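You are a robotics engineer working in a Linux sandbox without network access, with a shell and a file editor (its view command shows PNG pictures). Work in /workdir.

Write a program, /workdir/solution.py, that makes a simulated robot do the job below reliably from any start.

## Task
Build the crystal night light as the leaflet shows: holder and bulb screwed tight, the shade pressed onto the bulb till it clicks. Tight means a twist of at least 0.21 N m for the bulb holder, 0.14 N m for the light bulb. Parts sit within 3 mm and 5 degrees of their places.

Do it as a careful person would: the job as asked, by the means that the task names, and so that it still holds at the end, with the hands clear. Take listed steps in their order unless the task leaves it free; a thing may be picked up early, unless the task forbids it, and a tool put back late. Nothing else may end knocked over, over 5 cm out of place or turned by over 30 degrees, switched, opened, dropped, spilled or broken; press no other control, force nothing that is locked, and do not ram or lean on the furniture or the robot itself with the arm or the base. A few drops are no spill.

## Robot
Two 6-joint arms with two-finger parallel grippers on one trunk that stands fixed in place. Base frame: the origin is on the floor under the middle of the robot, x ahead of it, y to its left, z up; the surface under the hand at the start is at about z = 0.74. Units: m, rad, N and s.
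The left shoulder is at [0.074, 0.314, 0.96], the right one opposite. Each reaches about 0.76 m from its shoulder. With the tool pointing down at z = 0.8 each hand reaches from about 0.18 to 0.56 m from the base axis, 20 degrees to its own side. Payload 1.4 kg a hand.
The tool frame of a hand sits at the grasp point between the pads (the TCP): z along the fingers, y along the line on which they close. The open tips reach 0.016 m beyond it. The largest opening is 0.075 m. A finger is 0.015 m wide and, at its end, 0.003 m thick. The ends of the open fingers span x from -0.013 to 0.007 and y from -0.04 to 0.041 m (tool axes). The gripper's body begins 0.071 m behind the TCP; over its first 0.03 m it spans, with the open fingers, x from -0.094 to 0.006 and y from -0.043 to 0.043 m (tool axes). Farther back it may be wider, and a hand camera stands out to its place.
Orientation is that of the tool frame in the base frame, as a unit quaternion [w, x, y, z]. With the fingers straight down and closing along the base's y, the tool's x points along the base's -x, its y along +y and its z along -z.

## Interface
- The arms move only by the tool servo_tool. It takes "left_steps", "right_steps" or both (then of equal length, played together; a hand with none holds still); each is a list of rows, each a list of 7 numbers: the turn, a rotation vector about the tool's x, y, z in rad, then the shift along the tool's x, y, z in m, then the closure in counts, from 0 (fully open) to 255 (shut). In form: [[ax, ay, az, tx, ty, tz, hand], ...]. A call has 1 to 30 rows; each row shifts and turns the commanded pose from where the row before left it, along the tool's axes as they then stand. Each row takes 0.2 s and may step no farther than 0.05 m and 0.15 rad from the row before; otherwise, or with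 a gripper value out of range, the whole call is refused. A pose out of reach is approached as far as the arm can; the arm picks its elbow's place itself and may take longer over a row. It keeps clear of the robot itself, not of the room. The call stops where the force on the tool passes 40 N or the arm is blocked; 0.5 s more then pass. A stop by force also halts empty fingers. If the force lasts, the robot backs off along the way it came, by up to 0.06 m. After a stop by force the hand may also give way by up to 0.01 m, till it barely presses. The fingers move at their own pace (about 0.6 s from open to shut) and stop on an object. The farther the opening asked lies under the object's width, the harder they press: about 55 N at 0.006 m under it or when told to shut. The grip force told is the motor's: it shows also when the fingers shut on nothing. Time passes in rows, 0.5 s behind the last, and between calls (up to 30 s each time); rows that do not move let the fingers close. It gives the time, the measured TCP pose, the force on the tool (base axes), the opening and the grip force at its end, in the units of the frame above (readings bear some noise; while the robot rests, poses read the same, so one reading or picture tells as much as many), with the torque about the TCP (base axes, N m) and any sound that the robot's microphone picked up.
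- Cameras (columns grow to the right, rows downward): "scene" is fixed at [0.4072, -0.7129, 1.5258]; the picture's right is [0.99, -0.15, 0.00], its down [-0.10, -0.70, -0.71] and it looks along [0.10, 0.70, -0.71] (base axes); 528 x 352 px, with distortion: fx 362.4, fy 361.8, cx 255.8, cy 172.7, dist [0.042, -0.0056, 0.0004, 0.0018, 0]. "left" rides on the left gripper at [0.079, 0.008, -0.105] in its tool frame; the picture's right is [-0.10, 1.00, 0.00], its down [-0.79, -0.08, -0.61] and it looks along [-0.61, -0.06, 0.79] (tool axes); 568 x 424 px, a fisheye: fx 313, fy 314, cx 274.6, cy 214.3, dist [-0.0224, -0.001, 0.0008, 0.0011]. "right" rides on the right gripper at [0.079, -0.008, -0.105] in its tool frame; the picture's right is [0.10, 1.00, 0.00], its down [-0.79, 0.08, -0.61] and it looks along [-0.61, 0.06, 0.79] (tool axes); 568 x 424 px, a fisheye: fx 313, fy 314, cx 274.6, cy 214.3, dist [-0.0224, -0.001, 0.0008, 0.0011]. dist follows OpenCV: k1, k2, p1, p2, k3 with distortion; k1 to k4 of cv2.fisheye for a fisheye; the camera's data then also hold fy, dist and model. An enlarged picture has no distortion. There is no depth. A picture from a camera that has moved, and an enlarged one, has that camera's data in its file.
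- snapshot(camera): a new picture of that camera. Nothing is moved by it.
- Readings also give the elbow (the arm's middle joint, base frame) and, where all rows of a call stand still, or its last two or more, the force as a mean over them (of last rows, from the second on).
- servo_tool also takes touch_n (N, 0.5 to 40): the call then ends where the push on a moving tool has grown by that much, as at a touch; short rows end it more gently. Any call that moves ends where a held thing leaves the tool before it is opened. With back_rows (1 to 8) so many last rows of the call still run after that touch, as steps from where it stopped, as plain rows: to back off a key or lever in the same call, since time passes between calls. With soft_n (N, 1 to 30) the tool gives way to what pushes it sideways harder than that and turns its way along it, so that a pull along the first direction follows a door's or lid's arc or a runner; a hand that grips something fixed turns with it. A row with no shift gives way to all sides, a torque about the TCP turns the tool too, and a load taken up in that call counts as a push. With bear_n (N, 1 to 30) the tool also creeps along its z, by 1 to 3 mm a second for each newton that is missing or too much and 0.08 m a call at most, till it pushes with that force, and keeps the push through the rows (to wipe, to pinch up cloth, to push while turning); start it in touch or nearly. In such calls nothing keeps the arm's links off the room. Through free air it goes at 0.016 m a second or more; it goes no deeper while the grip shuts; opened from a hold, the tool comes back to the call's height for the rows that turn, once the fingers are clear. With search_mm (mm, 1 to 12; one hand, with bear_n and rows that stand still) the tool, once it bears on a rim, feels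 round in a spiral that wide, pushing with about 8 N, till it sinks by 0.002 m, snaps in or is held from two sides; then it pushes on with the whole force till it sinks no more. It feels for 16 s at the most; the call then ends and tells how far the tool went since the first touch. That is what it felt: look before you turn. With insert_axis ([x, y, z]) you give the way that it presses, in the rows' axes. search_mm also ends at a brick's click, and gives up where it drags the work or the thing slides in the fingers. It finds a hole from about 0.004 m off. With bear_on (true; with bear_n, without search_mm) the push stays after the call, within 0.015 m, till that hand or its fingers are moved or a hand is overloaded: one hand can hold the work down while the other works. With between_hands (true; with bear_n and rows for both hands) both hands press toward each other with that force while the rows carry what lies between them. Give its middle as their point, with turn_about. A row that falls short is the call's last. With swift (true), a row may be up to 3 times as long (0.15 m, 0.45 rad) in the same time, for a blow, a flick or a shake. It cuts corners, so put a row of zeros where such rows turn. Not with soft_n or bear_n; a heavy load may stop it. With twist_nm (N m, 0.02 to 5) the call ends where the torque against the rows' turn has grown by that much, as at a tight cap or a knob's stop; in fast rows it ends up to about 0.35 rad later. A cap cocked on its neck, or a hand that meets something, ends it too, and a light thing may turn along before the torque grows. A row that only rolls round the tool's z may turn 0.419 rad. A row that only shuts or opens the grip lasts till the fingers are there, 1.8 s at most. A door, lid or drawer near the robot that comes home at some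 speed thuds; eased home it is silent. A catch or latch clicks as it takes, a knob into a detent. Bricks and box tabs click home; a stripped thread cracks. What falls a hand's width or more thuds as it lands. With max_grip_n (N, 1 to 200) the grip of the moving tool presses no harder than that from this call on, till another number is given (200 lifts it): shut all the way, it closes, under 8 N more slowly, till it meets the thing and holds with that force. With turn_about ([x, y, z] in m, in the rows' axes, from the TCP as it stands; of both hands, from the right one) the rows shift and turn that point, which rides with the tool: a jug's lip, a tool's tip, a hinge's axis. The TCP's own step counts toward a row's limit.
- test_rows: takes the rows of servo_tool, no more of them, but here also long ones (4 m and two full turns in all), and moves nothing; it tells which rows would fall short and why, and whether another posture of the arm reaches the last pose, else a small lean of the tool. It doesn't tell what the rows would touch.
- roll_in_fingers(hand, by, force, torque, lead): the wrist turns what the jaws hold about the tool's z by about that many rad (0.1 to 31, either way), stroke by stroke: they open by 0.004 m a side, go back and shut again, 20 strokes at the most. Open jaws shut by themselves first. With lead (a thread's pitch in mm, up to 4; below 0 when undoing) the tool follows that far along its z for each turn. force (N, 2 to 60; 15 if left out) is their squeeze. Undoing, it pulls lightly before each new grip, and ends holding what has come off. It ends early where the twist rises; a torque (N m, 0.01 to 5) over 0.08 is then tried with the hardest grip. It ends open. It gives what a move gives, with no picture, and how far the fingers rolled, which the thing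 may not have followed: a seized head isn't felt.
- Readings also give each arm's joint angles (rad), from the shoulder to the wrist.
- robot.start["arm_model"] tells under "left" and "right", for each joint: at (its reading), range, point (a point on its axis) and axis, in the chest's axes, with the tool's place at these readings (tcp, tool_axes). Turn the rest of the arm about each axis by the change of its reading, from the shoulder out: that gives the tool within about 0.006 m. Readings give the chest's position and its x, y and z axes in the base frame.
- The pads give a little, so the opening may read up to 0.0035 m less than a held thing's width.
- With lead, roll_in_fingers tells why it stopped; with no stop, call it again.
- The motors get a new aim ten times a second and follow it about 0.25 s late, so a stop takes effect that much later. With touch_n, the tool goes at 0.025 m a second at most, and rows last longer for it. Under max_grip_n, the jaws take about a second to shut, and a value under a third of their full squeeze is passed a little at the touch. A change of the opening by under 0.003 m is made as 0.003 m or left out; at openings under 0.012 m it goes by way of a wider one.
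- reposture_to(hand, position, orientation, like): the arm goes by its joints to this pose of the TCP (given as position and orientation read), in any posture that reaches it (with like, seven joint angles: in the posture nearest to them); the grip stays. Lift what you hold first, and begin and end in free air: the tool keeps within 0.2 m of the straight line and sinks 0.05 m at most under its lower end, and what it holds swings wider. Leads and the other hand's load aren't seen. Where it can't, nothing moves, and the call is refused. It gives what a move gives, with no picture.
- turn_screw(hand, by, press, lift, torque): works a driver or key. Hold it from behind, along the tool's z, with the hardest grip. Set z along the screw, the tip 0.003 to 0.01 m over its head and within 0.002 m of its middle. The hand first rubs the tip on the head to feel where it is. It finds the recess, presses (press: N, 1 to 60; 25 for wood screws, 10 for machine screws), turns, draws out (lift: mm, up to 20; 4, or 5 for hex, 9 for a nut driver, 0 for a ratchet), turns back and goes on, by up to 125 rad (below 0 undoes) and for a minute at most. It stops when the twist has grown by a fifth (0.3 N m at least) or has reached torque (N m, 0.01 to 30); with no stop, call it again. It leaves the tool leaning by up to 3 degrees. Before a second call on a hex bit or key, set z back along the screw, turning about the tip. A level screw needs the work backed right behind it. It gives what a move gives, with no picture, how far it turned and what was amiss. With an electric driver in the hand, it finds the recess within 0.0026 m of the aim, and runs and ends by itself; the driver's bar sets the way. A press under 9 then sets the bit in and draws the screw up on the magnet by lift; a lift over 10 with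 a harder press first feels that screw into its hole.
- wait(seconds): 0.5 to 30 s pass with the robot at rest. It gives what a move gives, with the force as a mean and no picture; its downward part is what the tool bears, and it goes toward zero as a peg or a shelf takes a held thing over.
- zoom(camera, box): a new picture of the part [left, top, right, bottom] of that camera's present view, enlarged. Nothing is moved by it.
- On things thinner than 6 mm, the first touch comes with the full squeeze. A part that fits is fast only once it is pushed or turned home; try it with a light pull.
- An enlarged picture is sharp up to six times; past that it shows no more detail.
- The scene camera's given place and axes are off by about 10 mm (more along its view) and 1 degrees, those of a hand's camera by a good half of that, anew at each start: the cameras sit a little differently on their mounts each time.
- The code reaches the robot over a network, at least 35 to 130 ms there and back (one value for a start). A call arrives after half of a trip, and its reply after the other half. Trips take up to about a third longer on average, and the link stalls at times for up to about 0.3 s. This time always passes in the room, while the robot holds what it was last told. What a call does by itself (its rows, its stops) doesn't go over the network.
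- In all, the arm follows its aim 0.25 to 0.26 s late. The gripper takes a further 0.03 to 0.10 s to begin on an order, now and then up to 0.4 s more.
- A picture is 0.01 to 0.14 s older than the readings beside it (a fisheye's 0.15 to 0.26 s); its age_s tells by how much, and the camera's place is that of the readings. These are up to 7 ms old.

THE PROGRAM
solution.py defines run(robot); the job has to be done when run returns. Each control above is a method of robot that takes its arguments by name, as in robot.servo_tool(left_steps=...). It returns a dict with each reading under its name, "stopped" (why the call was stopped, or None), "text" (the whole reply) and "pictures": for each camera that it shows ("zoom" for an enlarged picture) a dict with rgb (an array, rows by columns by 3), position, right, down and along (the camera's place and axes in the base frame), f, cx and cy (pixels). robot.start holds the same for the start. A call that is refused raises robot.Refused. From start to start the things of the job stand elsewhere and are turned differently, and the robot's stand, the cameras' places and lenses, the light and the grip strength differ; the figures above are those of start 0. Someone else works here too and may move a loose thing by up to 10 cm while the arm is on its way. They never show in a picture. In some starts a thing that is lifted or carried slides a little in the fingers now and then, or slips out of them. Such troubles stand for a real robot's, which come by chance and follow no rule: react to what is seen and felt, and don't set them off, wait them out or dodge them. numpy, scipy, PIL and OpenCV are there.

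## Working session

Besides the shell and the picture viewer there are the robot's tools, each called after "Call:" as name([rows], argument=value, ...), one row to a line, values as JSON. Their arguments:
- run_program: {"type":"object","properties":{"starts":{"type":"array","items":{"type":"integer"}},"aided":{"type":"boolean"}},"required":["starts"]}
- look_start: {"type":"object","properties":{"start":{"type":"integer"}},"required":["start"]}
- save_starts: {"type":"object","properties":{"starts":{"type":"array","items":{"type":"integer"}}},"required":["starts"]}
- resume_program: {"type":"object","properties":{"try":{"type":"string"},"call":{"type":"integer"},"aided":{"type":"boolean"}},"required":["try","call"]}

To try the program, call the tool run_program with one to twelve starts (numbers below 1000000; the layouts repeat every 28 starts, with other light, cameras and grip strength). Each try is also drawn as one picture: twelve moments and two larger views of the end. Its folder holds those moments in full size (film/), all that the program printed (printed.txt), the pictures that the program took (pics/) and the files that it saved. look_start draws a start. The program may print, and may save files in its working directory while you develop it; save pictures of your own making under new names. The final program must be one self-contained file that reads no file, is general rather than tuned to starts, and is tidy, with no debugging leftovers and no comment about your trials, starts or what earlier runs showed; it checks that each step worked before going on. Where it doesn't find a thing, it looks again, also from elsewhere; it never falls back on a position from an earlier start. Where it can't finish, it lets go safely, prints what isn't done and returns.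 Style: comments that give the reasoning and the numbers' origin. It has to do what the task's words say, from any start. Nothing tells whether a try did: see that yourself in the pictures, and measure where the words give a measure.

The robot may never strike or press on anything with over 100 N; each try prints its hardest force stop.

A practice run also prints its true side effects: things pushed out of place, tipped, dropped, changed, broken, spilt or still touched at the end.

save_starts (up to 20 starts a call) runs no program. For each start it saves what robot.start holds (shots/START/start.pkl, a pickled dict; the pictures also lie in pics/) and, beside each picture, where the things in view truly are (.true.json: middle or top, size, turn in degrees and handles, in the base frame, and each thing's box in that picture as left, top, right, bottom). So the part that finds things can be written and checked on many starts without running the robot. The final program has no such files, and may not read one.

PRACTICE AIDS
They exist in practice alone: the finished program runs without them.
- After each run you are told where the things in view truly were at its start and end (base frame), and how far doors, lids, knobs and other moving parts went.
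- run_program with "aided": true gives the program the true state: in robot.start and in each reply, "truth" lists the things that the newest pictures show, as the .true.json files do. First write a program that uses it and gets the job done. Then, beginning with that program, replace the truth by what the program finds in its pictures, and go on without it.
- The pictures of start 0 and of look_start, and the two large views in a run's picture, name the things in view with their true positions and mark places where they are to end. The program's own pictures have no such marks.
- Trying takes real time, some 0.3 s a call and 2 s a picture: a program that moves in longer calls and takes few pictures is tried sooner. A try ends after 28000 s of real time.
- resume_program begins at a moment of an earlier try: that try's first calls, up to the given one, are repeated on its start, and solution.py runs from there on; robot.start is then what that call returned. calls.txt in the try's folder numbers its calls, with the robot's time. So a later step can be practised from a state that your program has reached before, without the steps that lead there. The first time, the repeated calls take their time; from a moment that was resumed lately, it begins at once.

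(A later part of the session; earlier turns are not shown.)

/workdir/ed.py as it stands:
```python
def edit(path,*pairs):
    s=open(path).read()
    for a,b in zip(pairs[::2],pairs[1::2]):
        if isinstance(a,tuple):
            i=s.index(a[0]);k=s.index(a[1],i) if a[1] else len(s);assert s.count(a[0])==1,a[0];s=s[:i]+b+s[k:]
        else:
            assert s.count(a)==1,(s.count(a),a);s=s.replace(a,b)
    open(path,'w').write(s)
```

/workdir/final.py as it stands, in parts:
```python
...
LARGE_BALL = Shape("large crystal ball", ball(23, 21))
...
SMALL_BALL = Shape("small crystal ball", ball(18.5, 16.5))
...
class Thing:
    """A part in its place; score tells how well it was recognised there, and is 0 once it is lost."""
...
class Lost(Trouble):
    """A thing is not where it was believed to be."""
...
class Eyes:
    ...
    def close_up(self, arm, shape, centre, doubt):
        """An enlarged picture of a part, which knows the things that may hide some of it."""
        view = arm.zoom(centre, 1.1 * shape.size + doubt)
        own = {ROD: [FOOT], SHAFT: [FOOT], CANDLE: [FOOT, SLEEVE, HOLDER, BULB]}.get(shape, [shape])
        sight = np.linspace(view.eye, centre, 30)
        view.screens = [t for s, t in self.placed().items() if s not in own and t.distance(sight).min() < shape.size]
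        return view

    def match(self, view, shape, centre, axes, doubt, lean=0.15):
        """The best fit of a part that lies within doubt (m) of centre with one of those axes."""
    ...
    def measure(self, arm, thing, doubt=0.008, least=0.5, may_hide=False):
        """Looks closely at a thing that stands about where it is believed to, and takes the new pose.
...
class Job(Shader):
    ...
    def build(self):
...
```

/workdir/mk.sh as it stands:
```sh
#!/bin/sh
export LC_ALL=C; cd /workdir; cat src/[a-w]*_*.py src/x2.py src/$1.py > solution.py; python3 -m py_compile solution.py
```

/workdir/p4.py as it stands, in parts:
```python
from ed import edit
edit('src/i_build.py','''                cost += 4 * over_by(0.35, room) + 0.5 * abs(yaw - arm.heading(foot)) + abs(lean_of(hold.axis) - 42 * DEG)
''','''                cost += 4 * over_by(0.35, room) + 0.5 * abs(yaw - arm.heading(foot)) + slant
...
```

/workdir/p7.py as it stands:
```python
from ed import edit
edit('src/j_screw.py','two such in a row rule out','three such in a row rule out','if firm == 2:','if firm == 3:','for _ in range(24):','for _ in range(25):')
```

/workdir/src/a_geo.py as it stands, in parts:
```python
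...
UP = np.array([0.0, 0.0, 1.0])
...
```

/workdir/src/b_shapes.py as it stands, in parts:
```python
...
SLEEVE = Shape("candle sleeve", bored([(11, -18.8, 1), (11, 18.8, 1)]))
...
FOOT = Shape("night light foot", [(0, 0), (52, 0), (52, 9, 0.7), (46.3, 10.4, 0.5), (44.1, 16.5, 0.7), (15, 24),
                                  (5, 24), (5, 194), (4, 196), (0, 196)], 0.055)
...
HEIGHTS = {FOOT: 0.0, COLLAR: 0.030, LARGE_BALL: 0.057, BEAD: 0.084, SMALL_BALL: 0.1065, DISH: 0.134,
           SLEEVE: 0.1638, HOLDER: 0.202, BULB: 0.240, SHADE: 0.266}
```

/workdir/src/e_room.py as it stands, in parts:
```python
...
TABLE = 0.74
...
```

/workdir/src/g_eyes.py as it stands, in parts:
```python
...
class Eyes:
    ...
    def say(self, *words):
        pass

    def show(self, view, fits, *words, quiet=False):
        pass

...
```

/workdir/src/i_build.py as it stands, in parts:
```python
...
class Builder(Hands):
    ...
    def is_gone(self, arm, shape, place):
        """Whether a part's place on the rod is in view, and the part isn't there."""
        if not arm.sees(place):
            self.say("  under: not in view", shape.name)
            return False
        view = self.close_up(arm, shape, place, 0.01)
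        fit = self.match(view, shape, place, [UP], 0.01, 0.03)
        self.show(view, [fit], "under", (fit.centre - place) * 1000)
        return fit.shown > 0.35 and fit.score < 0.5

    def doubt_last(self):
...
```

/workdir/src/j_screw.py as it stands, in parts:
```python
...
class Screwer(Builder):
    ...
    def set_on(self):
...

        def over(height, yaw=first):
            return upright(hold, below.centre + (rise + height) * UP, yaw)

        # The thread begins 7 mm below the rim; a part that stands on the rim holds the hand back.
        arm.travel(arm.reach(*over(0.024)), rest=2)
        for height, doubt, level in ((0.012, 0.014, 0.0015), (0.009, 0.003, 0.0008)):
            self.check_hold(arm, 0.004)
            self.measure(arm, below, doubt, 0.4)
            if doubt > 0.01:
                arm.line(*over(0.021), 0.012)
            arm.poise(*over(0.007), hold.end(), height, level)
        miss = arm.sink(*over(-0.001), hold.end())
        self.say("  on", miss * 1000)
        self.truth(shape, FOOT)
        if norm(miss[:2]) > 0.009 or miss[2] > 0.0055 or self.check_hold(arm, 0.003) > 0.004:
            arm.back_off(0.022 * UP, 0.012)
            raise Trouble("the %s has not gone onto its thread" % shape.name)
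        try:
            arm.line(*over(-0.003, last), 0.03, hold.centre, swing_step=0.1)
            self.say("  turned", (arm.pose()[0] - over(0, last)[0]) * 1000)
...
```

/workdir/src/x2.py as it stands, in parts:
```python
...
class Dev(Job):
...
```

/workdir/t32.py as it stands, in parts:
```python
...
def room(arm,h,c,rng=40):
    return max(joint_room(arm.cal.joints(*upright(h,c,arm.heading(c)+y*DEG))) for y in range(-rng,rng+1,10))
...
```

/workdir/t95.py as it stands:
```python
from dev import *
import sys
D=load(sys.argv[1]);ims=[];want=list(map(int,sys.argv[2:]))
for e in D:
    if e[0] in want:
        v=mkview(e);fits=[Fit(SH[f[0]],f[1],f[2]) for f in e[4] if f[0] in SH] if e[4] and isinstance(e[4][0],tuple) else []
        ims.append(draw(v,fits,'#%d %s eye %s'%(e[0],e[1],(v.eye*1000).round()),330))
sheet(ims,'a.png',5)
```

```bash
cd /workdir && awk '$1>=415 && $1<=530' runs/060_start431/log.txt | grep -v TRUTH | cut -c1-130 | head -50; echo; grep -h -A4 "set_on" runs/05[678]_*/log.txt runs/060*/log.txt | grep "sleeve.*measure" | awk '{split($4,a,"/"); print a[1], a[2]}' | sort -n | head -12 | tr '\n' ';'
```

```text
430   on [ 7.   9.5 36.8]
433 TROUBLE the bulb holder has not gone onto its thread
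437 set_on 70.87 76.84 6.842
439 #124 holder 0.86/0.88 hold [ 0.3  0.  -1.2] 4.131 [ 2.3 -0.1  2.4] 75 -0.8425
439 #125 sleeve 0.70/0.60 measure [-2.1 -0.3  0.5] 0.7209
454 #126 holder 0.86/0.88 hold [-0.1 -0.  -0.2] 0.9559 [ 2.2 -0.1  2.2] 75.94 -0.7012
454 #127 sleeve 0.70/0.53 measure [ 3.1 -0.8 -0. ] 1.784
471   on [ 7.9  5.9 36.1]
473 TROUBLE the bulb holder has not gone onto its thread
477 SET ASIDE bulb holder
483 TROUBLE the bulb holder is not where it was
483 LOCATE bulb holder
487 #128 pshade 0.82/1.00 new [ 531.2 -233.4  793.2] 6.327 -4.338 0.87 0.6
487 #129 holder 0.76/1.00 new [ 466.5 -345.8  774.9] 94.31 11.06 0.8465 0.56
492 #131 pshade 0.83/0.84 new [ 530.9 -231.6  795.6] 6.025 -1.575 0.8739 0.6
494 #133 holder 0.86/1.00 inspect [2.4 1.1 3.9] 94.7 0.4156
494   margin 0.277 [0.86, 0.59] 94.7
494 === grasp bulb holder right  0.7735 (85, np.int64(0)) 9.863
494 opening 0.032
499 #134 holder 0.90/1.00 measure [-2.2  0.4 -0. ] 0.3054
500 #135 holder 0.89/1.00 measure [ 2.8 -0.9 -0.1] 0.365
502 #136 holder 0.86/1.00 measure [-1.1 -0.3 -0.1] 0.2098
503 at grasp [-0.  -0.3 -0.1]
506 gripped 0.0295 15.3
507 #137 holder 0.87/0.88 hold [ 0.8 -0.1  0.7] 8.311 [ 2.4 -0.1  2.7] 76.51 0.0353
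507 set_on 76.51 76.65 6.652
515 #138 holder 0.93/0.91 hold [ 0.5 -0.2 -1. ] 7.098 [ 2.9 -0.3  1.7] 83.31 2.08
515 #139 sleeve 0.34/0.75 measure [-16.    9.    8.1] 3.776
515 TROUBLE the night light foot is not where it was
521 SET ASIDE bulb holder
527 #140 holder 0.92/0.91 hold [ 0.  0. -0.] 0.08705 [ 3.  -0.2  1.7] 83.29 1.995

0.34 0.75;0.56 0.60;0.67 0.66;0.70 0.53;0.70 0.60;0.71 0.89;0.72 0.54;0.74 0.94;0.75 0.89;0.76 0.82;0.76 0.91;0.76 0.94;
```

```bash
cd /workdir && awk '$1>=385 && $1<=431' runs/060_start431/log.txt | grep -v TRUTH | cut -c1-130 | tail -9; python3 t95.py 060_start431 121 123 125 127 139; echo; grep -h -A4 "set_on" runs/05[2-8]_*/log.txt runs/060*/log.txt | grep "sleeve.*measure" | sed -E 's/.*sleeve ([0-9.]+)\/([0-9.]+) measure \[ *([-0-9.]+) +([-0-9.]+) +([-0-9.]+) *\].*/\1 \2 \3 \4 \5/' | awk '{z=$5<0?-$5:$5; print z,$0}' | sort -n -r | head -12 | tr '\n' ';'
```

```text
386 at grasp [ 0.   0.3 -0.2]
389 gripped 0.0295 9.4
391 #119 holder 0.92/0.88 hold [ 1.2 -0.1 -0.7] 0.1255 [ 2.4 -0.1  4.2] 70.27 0.002582
391 set_on 70.27 76.64 6.636
397 #120 holder 0.93/0.88 hold [-0.1 -0.   0. ] 0.04746 [ 2.3 -0.1  4.2] 70.23 0.02702
397 #121 sleeve 0.72/0.54 measure [  3.2   7.7 -31.3] 1.289
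412 #122 holder 0.88/0.88 hold [-0.3  0.  -0.6] 0.9587 [ 2.  -0.1  3.6] 70.87 -0.6871
412 #123 sleeve 0.56/0.60 measure [ 2.9 -0.1  0.4] 0.679
430   on [ 7.   9.5 36.8]

31.3 0.72 0.54 3.2 7.7 -31.3;8.1 0.34 0.75 -16. 9. 8.1;7.3 0.91 1.00 4.3 1.1 7.3;6.9 0.78 0.94 -1.7 4.5 6.9;6.4 0.80 0.88 3.9 8.4 6.4;5.8 0.90 0.72 3.4 4.2 -5.8;5.7 0.90 1.00 -1.9 4.1 5.7;5.7 0.87 1.00 -0.8 1.3 5.7;4.9 0.82 0.79 8. 6.5 4.9;4.5 0.82 0.89 4.2 6. 4.5;4.4 0.83 0.83 5. 6.6 4.4;4.3 0.76 0.82 -1.5 1.6 -4.3;
```

View /workdir/v/a.png

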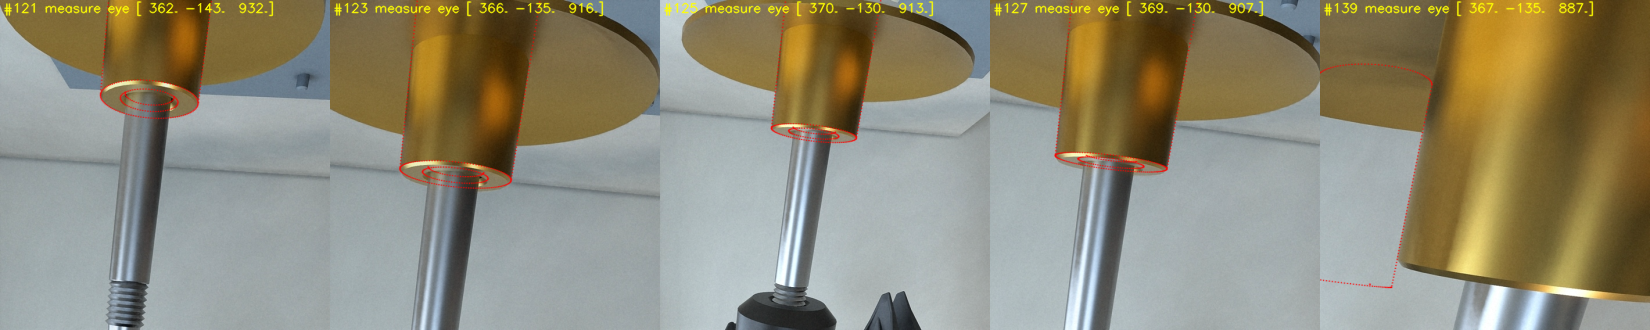

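```bash
cd /workdir && cat > /tmp/p.py <<'E'
from ed import edit
edit('src/j_screw.py',
'''            self.measure(arm, below, doubt, 0.4)
            if doubt > 0.01:
''','''            self.measure(arm, below, doubt, 0.4)
            if below.shape is SLEEVE and below.centre[2] < TABLE + HEIGHTS[SLEEVE] - 0.022:
                raise Lost(FOOT)  # that is the dish's hub, which is as wide and ends 38 mm lower
            if doubt > 0.01:
''')
edit('src/i_build.py',
'''        view = self.close_up(arm, shape, place, 0.01)
        fit = self.match(view, shape, place, [UP], 0.01, 0.03)
        self.show(view, [fit], "under", (fit.centre - place) * 1000)
        return fit.shown > 0.35 and fit.score < 0.5
''','''        view = self.close_up(arm, shape, place, 0.013)
        fit = self.match(view, shape, place, [UP], 0.013, 0.03)
        self.show(view, [fit], "under", (fit.centre - place) * 1000)
        return fit.shown > 0.35 and fit.score < 0.5  # a part fits with 0.7 or more, the bare rod with about 0.3
''')
E
PYTHONPATH=. python3 /tmp/p.py; grep -n "def seen_on_lamp" -A18 src/i_build.py | head -5; awk '$1>=415 && $1<=440' runs/060_start421/log.txt | grep -v TRUTH | cut -c1-150 | head; awk '$1>=380 && $1<=560' runs/060_start421/log.txt | grep -v TRUTH | cut -c1-150 | tail -32
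```

```text
250:    def seen_on_lamp(self, arm, shape, raised=0.0):
251-        """Tells whether a part that was last at the lamp sits on it, about raised (m) over its final
252-        height.  If so, it counts as part of the lamp from now on."""
253-        foot, thing = self.room.things[FOOT].centre, self.room.things.get(shape)
254-        if not thing or norm(flat(thing.centre - foot)) > 0.03:
420 #114 sleeve 0.79/1.00 inspect [-1.7  2.4 -1.2] 91.7 1.201
420   margin 0.344 [0.79, 0.79] 88.28
420 === grasp candle sleeve left shift 2.884 (-80, np.int64(1)) 11.72
420 opening 0.032
396   step 0.009 [ 0.6 -1.2  8.9]
399   down [-1.   0.8 -1.1]
399 #110 l ball 0.87/0.93 hold [ 0.1  0.  -0.2] 1.026 [-0.7  0.1  4.1] 40.05 -0.956
404   pivot 11 [ -1.9   4.  -10.9] 0.0358
406 #111 s bead 0.92/0.89 under [-2.9  4.2  2.2]
408   seat [-0.1  1.3 -0.9] 0.0356
411 #112 l ball 0.82/0.94 on lamp [-2.6  3.2  1.6] 0.018
411 ##### STEP 5 call 356 cpu 63
411 PRETENDING drip dish
411 ##### STEP 6 call 356 cpu 63
420 #114 sleeve 0.79/1.00 inspect [-1.7  2.4 -1.2] 91.7 1.201
420   margin 0.344 [0.79, 0.79] 88.28
420 === grasp candle sleeve left shift 2.884 (-80, np.int64(1)) 11.72
420 opening 0.032
456 #115 sleeve 0.57/1.00 measure [13.8 -0.4  0.3] 34.08
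456 === grasp candle sleeve left shift 2.884 (85, np.int64(1)) 31.08
456 opening 0.032
492 #116 sleeve 0.74/1.00 measure [-14.7   0.5   0.6] 34.3
492 === grasp candle sleeve left shift 2.884 (-80, np.int64(1)) 11.5
492 opening 0.032
528 #117 sleeve 0.78/1.00 measure [17.4 -1.5  1.5] 1.693
528 TROUBLE a pose is out of the left arm's reach
538 #118 sleeve 0.89/1.00 new [621.9 256.6 748.4] 91.57 -2.651 0.8211 0.6
541 #120 sleeve 0.79/1.00 inspect [-5.9 -0.1  2.3] 90.07 178.3
541   margin 0.3373 [0.79, 0.79] 90.07
541 === grasp candle sleeve left shift 3.89 (-45, np.int64(5)) 44.93
541 opening 0.032
547 #121 sleeve 0.81/1.00 measure [-5.2  0.6  4.2] 0.5738
549 #122 sleeve 0.84/1.00 measure [-0.5  0.3 -1. ] 0.2915
550 #123 sleeve 0.84/1.00 measure [-1.  -0.5 -0.2] 0.04906
556 at grasp [-0.6  0.9 -0.6]
560 gripped 0.0207 14.7
```

```bash
cd /workdir && cat > src/e27.py <<'E'
# pretend that one part (by start) is on the rod while it still lies on the table
_stack=Dev.stack
def experiment(j):
    k=int(abs(j.robot.start['left_position'][0])*1e4)%6;X=[SLEEVE,LARGE_BALL,SLEEVE,SMALL_BALL,SLEEVE,SLEEVE][k];done=[0]
    j.say('PRETEND',X.name)
    def stack(s,shape):
        if shape is X and not done[0]:
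            done[0]=1
            s.room.things[X]=Thing(X,np.r_[s.room.things[FOOT].centre[:2],TABLE+HEIGHTS[X]],UP,0.8);s.lamp.append(X);s.say('PRETENDING',X.name);return
        _stack(s,shape)
    Dev.stack=stack
    j.build()
E
./mk.sh e27 && python3 fin.py final.py && awk 'length>125' final.py
```

```text
unused in outline axis
unused in outline eye
undefined set() leftovers []
2728 lines; longest 125
```

Call:
run_program(starts=[400,401,403,404,405,406,407,408,409,410,411,431], aided=true)

```text
start 400: the program ran to its end; ended at 1206 s after 804 calls; force stops 0; side effects: none; picture: runs/061_start400/film.png
truly, at the start (base frame, m): night light foot middle [0.53, 0.094, 0.838], turned -116.0 degrees; bronze collar middle [0.535, 0.335, 0.754], turned -47.0 degrees; large crystal ball middle [0.451, 0.425, 0.769], turned -22.0 degrees; brass bead middle [0.399, 0.214, 0.754], turned 62.0 degrees; small crystal ball middle [0.368, 0.277, 0.764], turned -73.0 degrees; drip dish middle [0.275, 0.381, 0.757], turned -95.0 degrees; candle sleeve middle [0.541, 0.259, 0.767], turned 160.0 degrees; bulb holder middle [0.282, -0.124, 0.763], turned -94.0 degrees; light bulb middle [0.416, -0.092, 0.764], turned 97.0 degrees; small lampshade middle [0.416, -0.19, 0.795], turned -22.0 degrees; crystal ball board middle [0.416, 0.314, 0.749], turned -87.0 degrees; lampshade board middle [0.39, -0.127, 0.751], turned -95.0 degrees; folded blue t-shirt middle [0.415, -0.66, 0.771], turned -89.0 degrees; folded blue t-shirt middle [0.425, -0.655, 0.75], turned -91.0 degrees
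truly, at the end (base frame, m): night light foot middle [0.311, 0.066, 0.838], turned -124.0 degrees; bronze collar middle [0.311, 0.065, 0.77], turned -122.0 degrees; large crystal ball middle [0.311, 0.066, 0.797], turned -150.0 degrees; brass bead middle [0.311, 0.065, 0.824], turned -1.0 degrees; small crystal ball middle [0.311, 0.065, 0.846], turned -121.0 degrees; drip dish middle [0.311, 0.066, 0.874], turned -75.0 degrees; candle sleeve middle [0.311, 0.066, 0.904], turned 126.0 degrees; bulb holder middle [0.311, 0.066, 0.942], turned -152.0 degrees; light bulb middle [0.311, 0.066, 0.98], turned -174.0 degrees; small lampshade middle [0.311, 0.066, 1.006], turned -36.0 degrees; crystal ball board middle [0.416, 0.314, 0.749], turned -87.0 degrees; folded blue t-shirt middle [0.415, -0.66, 0.771], turned -89.0 degrees; folded blue t-shirt middle [0.425, -0.655, 0.75], turned -91.0 degrees; lampshade board middle [0.39, -0.127, 0.751], turned -95.0 degrees

start 401: the program ran to its end; ended at 1181 s after 823 calls; force stops 0; side effects: none; picture: runs/061_start401/film.png
truly, at the start (base frame, m): night light foot middle [0.33, -0.121, 0.838], turned -75.0 degrees; bronze collar middle [0.461, 0.168, 0.754], turned 0.0 degrees; large crystal ball middle [0.458, 0.239, 0.769], turned -45.0 degrees; brass bead middle [0.409, 0.056, 0.746], turned 2.0 degrees; small crystal ball middle [0.27, 0.201, 0.764], turned -24.0 degrees; drip dish middle [0.485, 0.061, 0.753], turned -40.0 degrees; candle sleeve middle [0.432, 0.347, 0.751], turned -178.0 degrees; bulb holder middle [0.235, -0.482, 0.763], turned 166.0 degrees; light bulb middle [0.451, -0.458, 0.764], turned 154.0 degrees; small lampshade middle [0.489, -0.246, 0.791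], turned -83.0 degrees; crystal ball board middle [0.344, 0.201, 0.749], turned -90.0 degrees; lampshade board middle [0.35, -0.37, 0.751], turned -90.0 degrees; night light leaflet middle [0.703, -0.006, 0.873], turned -87.0 degrees
truly, at the end (base frame, m): night light foot middle [0.33, -0.109, 0.838], turned -85.0 degrees; bronze collar middle [0.33, -0.11, 0.77], turned -65.0 degrees; large crystal ball middle [0.33, -0.109, 0.797], turned -99.0 degrees; brass bead middle [0.33, -0.109, 0.824], turned -20.0 degrees; small crystal ball middle [0.33, -0.109, 0.846], turned -20.0 degrees; drip dish middle [0.33, -0.109, 0.874], turned -48.0 degrees; candle sleeve middle [0.33, -0.109, 0.904], turned 105.0 degrees; bulb holder middle [0.33, -0.109, 0.942], turned -93.0 degrees; light bulb middle [0.33, -0.109, 0.98], turned 158.0 degrees; small lampshade middle [0.33, -0.109, 1.006], turned -103.0 degrees; lampshade board middle [0.35, -0.37, 0.751], turned -90.0 degrees; crystal ball board middle [0.342, 0.201, 0.749], turned -90.0 degrees; folded blue t-shirt middle [0.365, -0.81, 0.771], turned -89.0 degrees; folded blue t-shirt middle [0.375, -0.806, 0.75], turned -91.0 degrees

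start 403: the program ran to its end; ended at 1208 s after 852 calls; force stops 0; side effects: none; picture: runs/061_start403/film.png
truly, at the start (base frame, m): night light foot middle [0.378, -0.013, 0.838], turned -154.0 degrees; bronze collar middle [0.313, 0.156, 0.752], turned 87.0 degrees; large crystal ball middle [0.38, 0.376, 0.769], turned 69.0 degrees; brass bead middle [0.507, 0.383, 0.754], turned 167.0 degrees; small crystal ball middle [0.501, 0.203, 0.764], turned -78.0 degrees; drip dish middle [0.268, 0.347, 0.759], turned -67.0 degrees; candle sleeve middle [0.26, 0.174, 0.767], turned 7.0 degrees; bulb holder middle [0.344, -0.391, 0.763], turned 24.0 degrees; light bulb middle [0.38, -0.221, 0.764], turned 64.0 degrees; small lampshade middle [0.51, -0.23, 0.794], turned 69.0 degrees; crystal ball board middle [0.382, 0.282, 0.749], turned -90.0 degrees; lampshade board middle [0.386, -0.286, 0.751], turned -96.0 degrees
truly, at the end (base frame, m): night light foot middle [0.377, -0.013, 0.838], turned -161.0 degrees; bronze collar middle [0.377, -0.013, 0.77], turned 113.0 degrees; large crystal ball middle [0.377, -0.013, 0.797], turned 23.0 degrees; brass bead middle [0.377, -0.014, 0.824], turned 55.0 degrees; small crystal ball middle [0.377, -0.013, 0.846], turned -121.0 degrees; drip dish middle [0.377, -0.013, 0.874], turned -63.0 degrees; candle sleeve middle [0.377, -0.013, 0.904], turned 52.0 degrees; bulb holder middle [0.377, -0.013, 0.942], turned -167.0 degrees; light bulb middle [0.377, -0.013, 0.98], turned 166.0 degrees; small lampshade middle [0.377, -0.013, 1.006], turned 76.0 degrees; lampshade board middle [0.386, -0.286, 0.751], turned -96.0 degrees; crystal ball board middle [0.382, 0.282, 0.749], turned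 -90.0 degrees; folded blue t-shirt middle [0.415, -0.71, 0.771], turned -89.0 degrees; folded blue t-shirt middle [0.425, -0.705, 0.75], turned -91.0 degrees

start 404: the program ran to its end; ended at 1248 s after 882 calls; force stops 0; side effects: none; picture: runs/061_start404/film.png
truly, at the start (base frame, m): night light foot middle [0.576, -0.055, 0.838], turned 19.0 degrees; bronze collar middle [0.321, 0.304, 0.752], turned 84.0 degrees; large crystal ball middle [0.429, 0.246, 0.769], turned -98.0 degrees; brass bead middle [0.576, 0.176, 0.754], turned 83.0 degrees; small crystal ball middle [0.344, 0.473, 0.756], turned -74.0 degrees; drip dish middle [0.595, 0.242, 0.756], turned -168.0 degrees; candle sleeve middle [0.412, 0.376, 0.767], turned 3.0 degrees; bulb holder middle [0.359, -0.321, 0.763], turned 91.0 degrees; light bulb middle [0.319, -0.241, 0.764], turned -1.0 degrees; small lampshade middle [0.482, -0.326, 0.795], turned -159.0 degrees; crystal ball board middle [0.457, 0.281, 0.749], turned -93.0 degrees; lampshade board middle [0.451, -0.311, 0.751], turned -82.0 degrees
truly, at the end (base frame, m): night light foot middle [0.408, -0.076, 0.838], turned 26.0 degrees; bronze collar middle [0.408, -0.076, 0.77], turned 49.0 degrees; large crystal ball middle [0.408, -0.076, 0.797], turned -141.0 degrees; brass bead middle [0.408, -0.076, 0.824], turned 40.0 degrees; small crystal ball middle [0.408, -0.076, 0.846], turned -161.0 degrees; drip dish middle [0.408, -0.077, 0.874], turned 142.0 degrees; candle sleeve middle [0.408, -0.076, 0.904], turned -61.0 degrees; bulb holder middle [0.408, -0.076, 0.942], turned -125.0 degrees; small lampshade middle [0.408, -0.076, 1.006], turned -165.0 degrees; lampshade board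 middle [0.451, -0.311, 0.751], turned -82.0 degrees; crystal ball board middle [0.457, 0.281, 0.749], turned -93.0 degrees; folded blue t-shirt middle [0.465, -0.71, 0.771], turned -89.0 degrees; folded blue t-shirt middle [0.475, -0.706, 0.75], turned -91.0 degrees

start 405: the program ran to its end; ended at 1214 s after 803 calls; force stops 0; side effects: none; picture: runs/061_start405/film.png
truly, at the start (base frame, m): night light foot middle [0.453, 0.129, 0.838], turned 5.0 degrees; bronze collar middle [0.302, 0.461, 0.754], turned -56.0 degrees; large crystal ball middle [0.454, 0.389, 0.769], turned -50.0 degrees; brass bead middle [0.536, 0.308, 0.754], turned -95.0 degrees; small crystal ball middle [0.376, 0.29, 0.764], turned 48.0 degrees; drip dish middle [0.523, 0.49, 0.759], turned 13.0 degrees; candle sleeve middle [0.404, 0.495, 0.767], turned 79.0 degrees; bulb holder middle [0.283, -0.166, 0.763], turned 19.0 degrees; light bulb middle [0.266, -0.089, 0.764], turned -28.0 degrees; small lampshade middle [0.407, -0.034, 0.794], turned 159.0 degrees; crystal ball board middle [0.416, 0.409, 0.749], turned -81.0 degrees; lampshade board middle [0.374, -0.165, 0.751], turned -86.0 degrees
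truly, at the end (base frame, m): night light foot middle [0.302, 0.069, 0.838], turned -12.0 degrees; bronze collar middle [0.302, 0.07, 0.77], turned 156.0 degrees; large crystal ball middle [0.301, 0.07, 0.797], turned 138.0 degrees; brass bead middle [0.301, 0.069, 0.824], turned -164.0 degrees; small crystal ball middle [0.301, 0.07, 0.846], turned -22.0 degrees; drip dish middle [0.302, 0.069, 0.874], turned -67.0 degrees; candle sleeve middle [0.301, 0.069, 0.904], turned -18.0 degrees; bulb holder middle [0.302, 0.069, 0.942], turned 139.0 degrees; light bulb middle [0.302, 0.069, 0.98], turned 114.0 degrees; small lampshade middle [0.302, 0.069, 1.006], turned 132.0 degrees; crystal ball board middle [0.416, 0.409, 0.749], turned -81.0 degrees; folded blue t-shirt middle [0.415, -0.61, 0.771], turned -89.0 degrees; folded blue t-shirt middle [0.425, -0.606, 0.75], turned -91.0 degrees; lampshade board middle [0.374, -0.165, 0.751], turned -86.0 degrees

start 406: the program ran to its end; ended at 1176 s after 825 calls; force stops 0; side effects: none; picture: runs/061_start406/film.png
truly, at the start (base frame, m): night light foot middle [0.508, -0.002, 0.838], turned -106.0 degrees; bronze collar middle [0.281, 0.356, 0.751], turned -6.0 degrees; large crystal ball middle [0.468, 0.169, 0.769], turned -55.0 degrees; brass bead middle [0.388, 0.186, 0.754], turned -4.0 degrees; small crystal ball middle [0.538, 0.325, 0.764], turned 21.0 degrees; drip dish middle [0.441, 0.362, 0.759], turned -137.0 degrees; candle sleeve middle [0.318, 0.132, 0.767], turned 172.0 degrees; bulb holder middle [0.323, -0.374, 0.763], turned 48.0 degrees; light bulb middle [0.363, -0.205, 0.764], turned 160.0 degrees; small lampshade middle [0.515, -0.212, 0.795],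 turned -12.0 degrees; crystal ball board middle [0.428, 0.249, 0.749], turned -81.0 degrees; lampshade board middle [0.401, -0.266, 0.751], turned -85.0 degrees; folded blue t-shirt middle [0.415, -0.76, 0.771], turned -89.0 degrees; folded blue t-shirt middle [0.425, -0.755, 0.75], turned -91.0 degrees
truly, at the end (base frame, m): night light foot middle [0.402, -0.069, 0.838], turned -97.0 degrees; bronze collar middle [0.402, -0.069, 0.77], turned -159.0 degrees; large crystal ball middle [0.402, -0.068, 0.797], turned -99.0 degrees; brass bead middle [0.402, -0.069, 0.824], turned -39.0 degrees; small crystal ball middle [0.402, -0.069, 0.846], turned -34.0 degrees; drip dish middle [0.402, -0.069, 0.874], turned 174.0 degrees; candle sleeve middle [0.402, -0.068, 0.904], turned 174.0 degrees; bulb holder middle [0.402, -0.069, 0.942], turned 119.0 degrees; light bulb middle [0.402, -0.069, 0.98], turned 149.0 degrees; small lampshade middle [0.402, -0.069, 1.006], turned -48.0 degrees; lampshade board middle [0.401, -0.266, 0.751], turned -85.0 degrees; crystal ball board middle [0.428, 0.249, 0.749], turned -81.0 degrees; folded blue t-shirt middle [0.415, -0.76, 0.771], turned -89.0 degrees; folded blue t-shirt middle [0.425, -0.755, 0.75], turned -91.0 degrees

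start 407: the program ran to its end; ended at 576 s after 493 calls; force stops 0; side effects: none; picture: runs/061_start407/film.png
truly, at the start (base frame, m): night light foot middle [0.56, -0.061, 0.838], turned 53.0 degrees; bronze collar middle [0.468, 0.182, 0.754], turned -134.0 degrees; large crystal ball middle [0.554, 0.227, 0.769], turned -175.0 degrees; brass bead middle [0.48, 0.329, 0.75], turned -32.0 degrees; small crystal ball middle [0.538, 0.132, 0.764], turned -84.0 degrees; drip dish middle [0.404, 0.259, 0.759], turned 0.0 degrees; candle sleeve middle [0.397, 0.361, 0.759], turned 0.0 degrees; bulb holder middle [0.511, -0.228, 0.763], turned -75.0 degrees; light bulb middle [0.402, -0.22, 0.756], turned 47.0 degrees; small lampshade middle [0.491, -0.368, 0.795], turned -121.0 degrees; crystal ball board middle [0.445, 0.197, 0.749], turned -84.0 degrees; lampshade board middle [0.476, -0.356, 0.751], turned -76.0 degrees; folded blue t-shirt middle [0.465, -0.76, 0.771], turned -89.0 degrees; folded blue t-shirt middle [0.475, -0.756, 0.75], turned -91.0 degrees
truly, at the end (base frame, m): night light foot middle [0.396, -0.048, 0.838], turned 64.0 degrees; drip dish middle [0.396, -0.047, 0.874], turned -38.0 degrees; candle sleeve middle [0.397, 0.361, 0.759], turned 0.0 degrees; bulb holder middle [0.687, -0.241, 0.755], turned 7.0 degrees; light bulb middle [0.402, -0.22, 0.756], turned 47.0 degrees; small lampshade middle [0.491, -0.368, 0.795], turned -121.0 degrees; lampshade board middle [0.476, -0.356, 0.751], turned -76.0 degrees; crystal ball board middle [0.445, 0.197, 0.749], turned -84.0 degrees; folded blue t-shirt middle [0.465, -0.76, 0.771], turned -89.0 degrees; folded blue t-shirt middle [0.475, -0.756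, 0.75], turned -91.0 degrees
Stopped, because there is no way to take the bulb holder. Not done: screw the bulb holder tight; screw the light bulb tight; press the shade on.

start 408: the program ran to its end; ended at 1251 s after 872 calls; force stops 0; side effects: none; picture: runs/061_start408/film.png
truly, at the start (base frame, m): night light foot middle [0.427, 0.009, 0.838], turned 61.0 degrees; bronze collar middle [0.321, 0.252, 0.754], turned -124.0 degrees; large crystal ball middle [0.482, 0.272, 0.769], turned 61.0 degrees; brass bead middle [0.495, 0.424, 0.751], turned 56.0 degrees; small crystal ball middle [0.426, 0.159, 0.756], turned 108.0 degrees; drip dish middle [0.215, 0.414, 0.752], turned 3.0 degrees; candle sleeve middle [0.327, 0.438, 0.751], turned -176.0 degrees; bulb holder middle [0.247, -0.28, 0.763], turned -6.0 degrees; light bulb middle [0.232, -0.078, 0.756], turned -68.0 degrees; small lampshade middle [0.438, -0.291, 0.795], turned 123.0 degrees; crystal ball board middle [0.379, 0.29, 0.749], turned -83.0 degrees; lampshade board middle [0.366, -0.28, 0.751], turned -101.0 degrees; folded blue t-shirt middle [0.365, -0.71, 0.771], turned -89.0 degrees; folded blue t-shirt middle [0.375, -0.705, 0.75], turned -91.0 degrees
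truly, at the end (base frame, m): night light foot middle [0.372, -0.027, 0.838], turned 54.0 degrees; bronze collar middle [0.372, -0.028, 0.77], turned -129.0 degrees; large crystal ball middle [0.372, -0.027, 0.797], turned 13.0 degrees; drip dish middle [0.372, -0.027, 0.874], turned -74.0 degrees; candle sleeve middle [0.372, -0.027, 0.904], turned 139.0 degrees; bulb holder middle [0.372, -0.027, 0.942], turned -164.0 degrees; light bulb middle [0.372, -0.027, 0.98], turned -58.0 degrees; small lampshade middle [0.372, -0.027, 1.006], turned 113.0 degrees; crystal ball board middle [0.379, 0.29, 0.749], turned -83.0 degrees; lampshade board middle [0.367, -0.28, 0.751], turned -101.0 degrees; folded blue t-shirt middle [0.365, -0.71, 0.771], turned -89.0 degrees; folded blue t-shirt middle [0.375, -0.705, 0.75], turned -91.0 degrees

start 409: the program ran to its end; ended at 1295 s after 891 calls; force stops 0; side effects: none; picture: runs/061_start409/film.png
truly, at the start (base frame, m): night light foot middle [0.522, -0.067, 0.838], turned -17.0 degrees; bronze collar middle [0.416, 0.308, 0.754], turned 64.0 degrees; large crystal ball middle [0.338, 0.29, 0.769], turned -30.0 degrees; brass bead middle [0.312, 0.204, 0.751], turned -144.0 degrees; small crystal ball middle [0.674, 0.178, 0.758], turned -101.0 degrees; drip dish middle [0.4, 0.207, 0.759], turned -77.0 degrees; candle sleeve middle [0.346, 0.105, 0.767], turned -95.0 degrees; bulb holder middle [0.308, -0.265, 0.763], turned 8.0 degrees; light bulb middle [0.401, -0.465, 0.764], turned -112.0 degrees; small lampshade middle [0.543, -0.249, 0.792], turned 168.0 degrees; crystal ball board middle [0.449, 0.218, 0.749], turned -77.0 degrees; lampshade board middle [0.436, -0.373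, 0.751], turned -84.0 degrees
truly, at the end (base frame, m): night light foot middle [0.395, -0.057, 0.838], turned -14.0 degrees; bronze collar middle [0.395, -0.057, 0.77], turned 14.0 degrees; large crystal ball middle [0.395, -0.057, 0.797], turned -84.0 degrees; brass bead middle [0.395, -0.056, 0.824], turned -123.0 degrees; small crystal ball middle [0.395, -0.056, 0.846], turned -98.0 degrees; drip dish middle [0.395, -0.057, 0.874], turned -121.0 degrees; candle sleeve middle [0.395, -0.056, 0.904], turned -109.0 degrees; bulb holder middle [0.395, -0.057, 0.942], turned -171.0 degrees; light bulb middle [0.395, -0.057, 0.98], turned 158.0 degrees; small lampshade middle [0.395, -0.057, 1.006], turned 103.0 degrees; lampshade board middle [0.436, -0.373, 0.751], turned -84.0 degrees; crystal ball board middle [0.448, 0.218, 0.749], turned -77.0 degrees

start 410: the program ran to its end; ended at 1206 s after 790 calls; force stops 0; side effects: none; picture: runs/061_start410/film.png
truly, at the start (base frame, m): night light foot middle [0.305, -0.028, 0.838], turned -168.0 degrees; bronze collar middle [0.262, 0.353, 0.754], turned -73.0 degrees; large crystal ball middle [0.555, 0.294, 0.761], turned 37.0 degrees; brass bead middle [0.372, 0.223, 0.754], turned 32.0 degrees; small crystal ball middle [0.407, 0.329, 0.764], turned -160.0 degrees; drip dish middle [0.26, 0.243, 0.759], turned -164.0 degrees; candle sleeve middle [0.345, 0.324, 0.767], turned -73.0 degrees; bulb holder middle [0.392, -0.39, 0.763], turned 60.0 degrees; light bulb middle [0.335, -0.484, 0.756], turned -93.0 degrees; small lampshade middle [0.392, -0.238, 0.795], turned 46.0 degrees; crystal ball board middle [0.35, 0.231, 0.749], turned -96.0 degrees; lampshade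 board middle [0.361, -0.294, 0.751], turned -66.0 degrees; folded blue t-shirt middle [0.365, -0.76, 0.771], turned -89.0 degrees; folded blue t-shirt middle [0.375, -0.755, 0.75], turned -91.0 degrees
truly, at the end (base frame, m): night light foot middle [0.307, -0.024, 0.838], turned -170.0 degrees; candle sleeve middle [0.306, -0.024, 0.904], turned -137.0 degrees; bulb holder middle [0.307, -0.024, 0.942], turned -98.0 degrees; light bulb middle [0.307, -0.024, 0.98], turned -43.0 degrees; small lampshade middle [0.307, -0.024, 1.006], turned 34.0 degrees; lampshade board middle [0.36, -0.294, 0.751], turned -66.0 degrees; crystal ball board middle [0.349, 0.231, 0.749], turned -96.0 degrees; folded blue t-shirt middle [0.365, -0.76, 0.771], turned -89.0 degrees; folded blue t-shirt middle [0.375, -0.755, 0.75], turned -91.0 degrees

start 411: the program ran to its end; ended at 1420 s after 1096 calls; force stops 0; side effects: none; picture: runs/061_start411/film.png
truly, at the start (base frame, m): night light foot middle [0.42, 0.024, 0.838], turned 45.0 degrees; bronze collar middle [0.533, 0.413, 0.751], turned -98.0 degrees; large crystal ball middle [0.284, 0.37, 0.769], turned 177.0 degrees; brass bead middle [0.428, 0.474, 0.746], turned -15.0 degrees; small crystal ball middle [0.501, 0.273, 0.764], turned 1.0 degrees; drip dish middle [0.385, 0.339, 0.759], turned -121.0 degrees; candle sleeve middle [0.413, 0.226, 0.767], turned 69.0 degrees; bulb holder middle [0.449, -0.145, 0.763], turned -100.0 degrees; light bulb middle [0.289, -0.176, 0.764], turned -59.0 degrees; small lampshade middle [0.434, -0.317, 0.795], turned -70.0 degrees; crystal ball board middle [0.405, 0.309, 0.749], turned -83.0 degrees; lampshade board middle [0.389,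 -0.208, 0.751], turned -96.0 degrees
truly, at the end (base frame, m): night light foot middle [0.348, 0.001, 0.838], turned 42.0 degrees; bronze collar middle [0.348, 0.001, 0.77], turned -155.0 degrees; large crystal ball middle [0.347, 0.001, 0.797], turned 172.0 degrees; brass bead middle [0.347, 0.001, 0.824], turned -97.0 degrees; small crystal ball middle [0.348, 0.002, 0.846], turned -50.0 degrees; drip dish middle [0.348, 0.001, 0.874], turned 176.0 degrees; candle sleeve middle [0.348, 0.001, 0.904], turned 28.0 degrees; bulb holder middle [0.348, 0.001, 0.942], turned -82.0 degrees; light bulb middle [0.348, 0.001, 0.98], turned 165.0 degrees; small lampshade middle [0.348, 0.002, 1.006], turned 22.0 degrees; crystal ball board middle [0.405, 0.309, 0.749], turned -83.0 degrees; folded blue t-shirt middle [0.415, -0.66, 0.771], turned -89.0 degrees; folded blue t-shirt middle [0.425, -0.655, 0.75], turned -91.0 degrees; lampshade board middle [0.389, -0.209, 0.751], turned -95.0 degrees

start 431: the program ran to its end; ended at 1070 s after 774 calls; force stops 0; side effects: none; picture: runs/061_start431/film.png
truly, at the start (base frame, m): night light foot middle [0.378, -0.013, 0.838], turned -154.0 degrees; bronze collar middle [0.313, 0.156, 0.752], turned 87.0 degrees; large crystal ball middle [0.38, 0.375, 0.769], turned 69.0 degrees; brass bead middle [0.507, 0.383, 0.754], turned 167.0 degrees; small crystal ball middle [0.501, 0.203, 0.764], turned -78.0 degrees; drip dish middle [0.269, 0.347, 0.759], turned -67.0 degrees; candle sleeve middle [0.26, 0.174, 0.767], turned 7.0 degrees; bulb holder middle [0.344, -0.391, 0.763], turned 24.0 degrees; light bulb middle [0.38, -0.222, 0.764], turned 64.0 degrees; small lampshade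 middle [0.51, -0.23, 0.794], turned 69.0 degrees; crystal ball board middle [0.382, 0.281, 0.749], turned -90.0 degrees; lampshade board middle [0.386, -0.286, 0.751], turned -96.0 degrees; folded blue t-shirt middle [0.415, -0.71, 0.771], turned -89.0 degrees; folded blue t-shirt middle [0.425, -0.706, 0.75], turned -91.0 degrees
truly, at the end (base frame, m): night light foot middle [0.378, -0.015, 0.838], turned -157.0 degrees; bronze collar middle [0.378, -0.014, 0.77], turned 117.0 degrees; large crystal ball middle [0.378, -0.015, 0.797], turned -17.0 degrees; brass bead middle [0.378, -0.015, 0.824], turned 117.0 degrees; small crystal ball middle [0.378, -0.015, 0.846], turned -117.0 degrees; drip dish middle [0.378, -0.015, 0.874], turned -56.0 degrees; candle sleeve middle [0.378, -0.015, 0.904], turned 55.0 degrees; bulb holder middle [0.378, -0.015, 0.942], turned -123.0 degrees; light bulb middle [0.378, -0.015, 0.98], turned 163.0 degrees; small lampshade middle [0.378, -0.015, 1.006], turned 147.0 degrees; lampshade board middle [0.385, -0.286, 0.751], turned -96.0 degrees; crystal ball board middle [0.382, 0.281, 0.749], turned -90.0 degrees; folded blue t-shirt middle [0.415, -0.71, 0.771], turned -89.0 degrees; folded blue t-shirt middle [0.425, -0.706, 0.75], turned -91.0 degrees
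```

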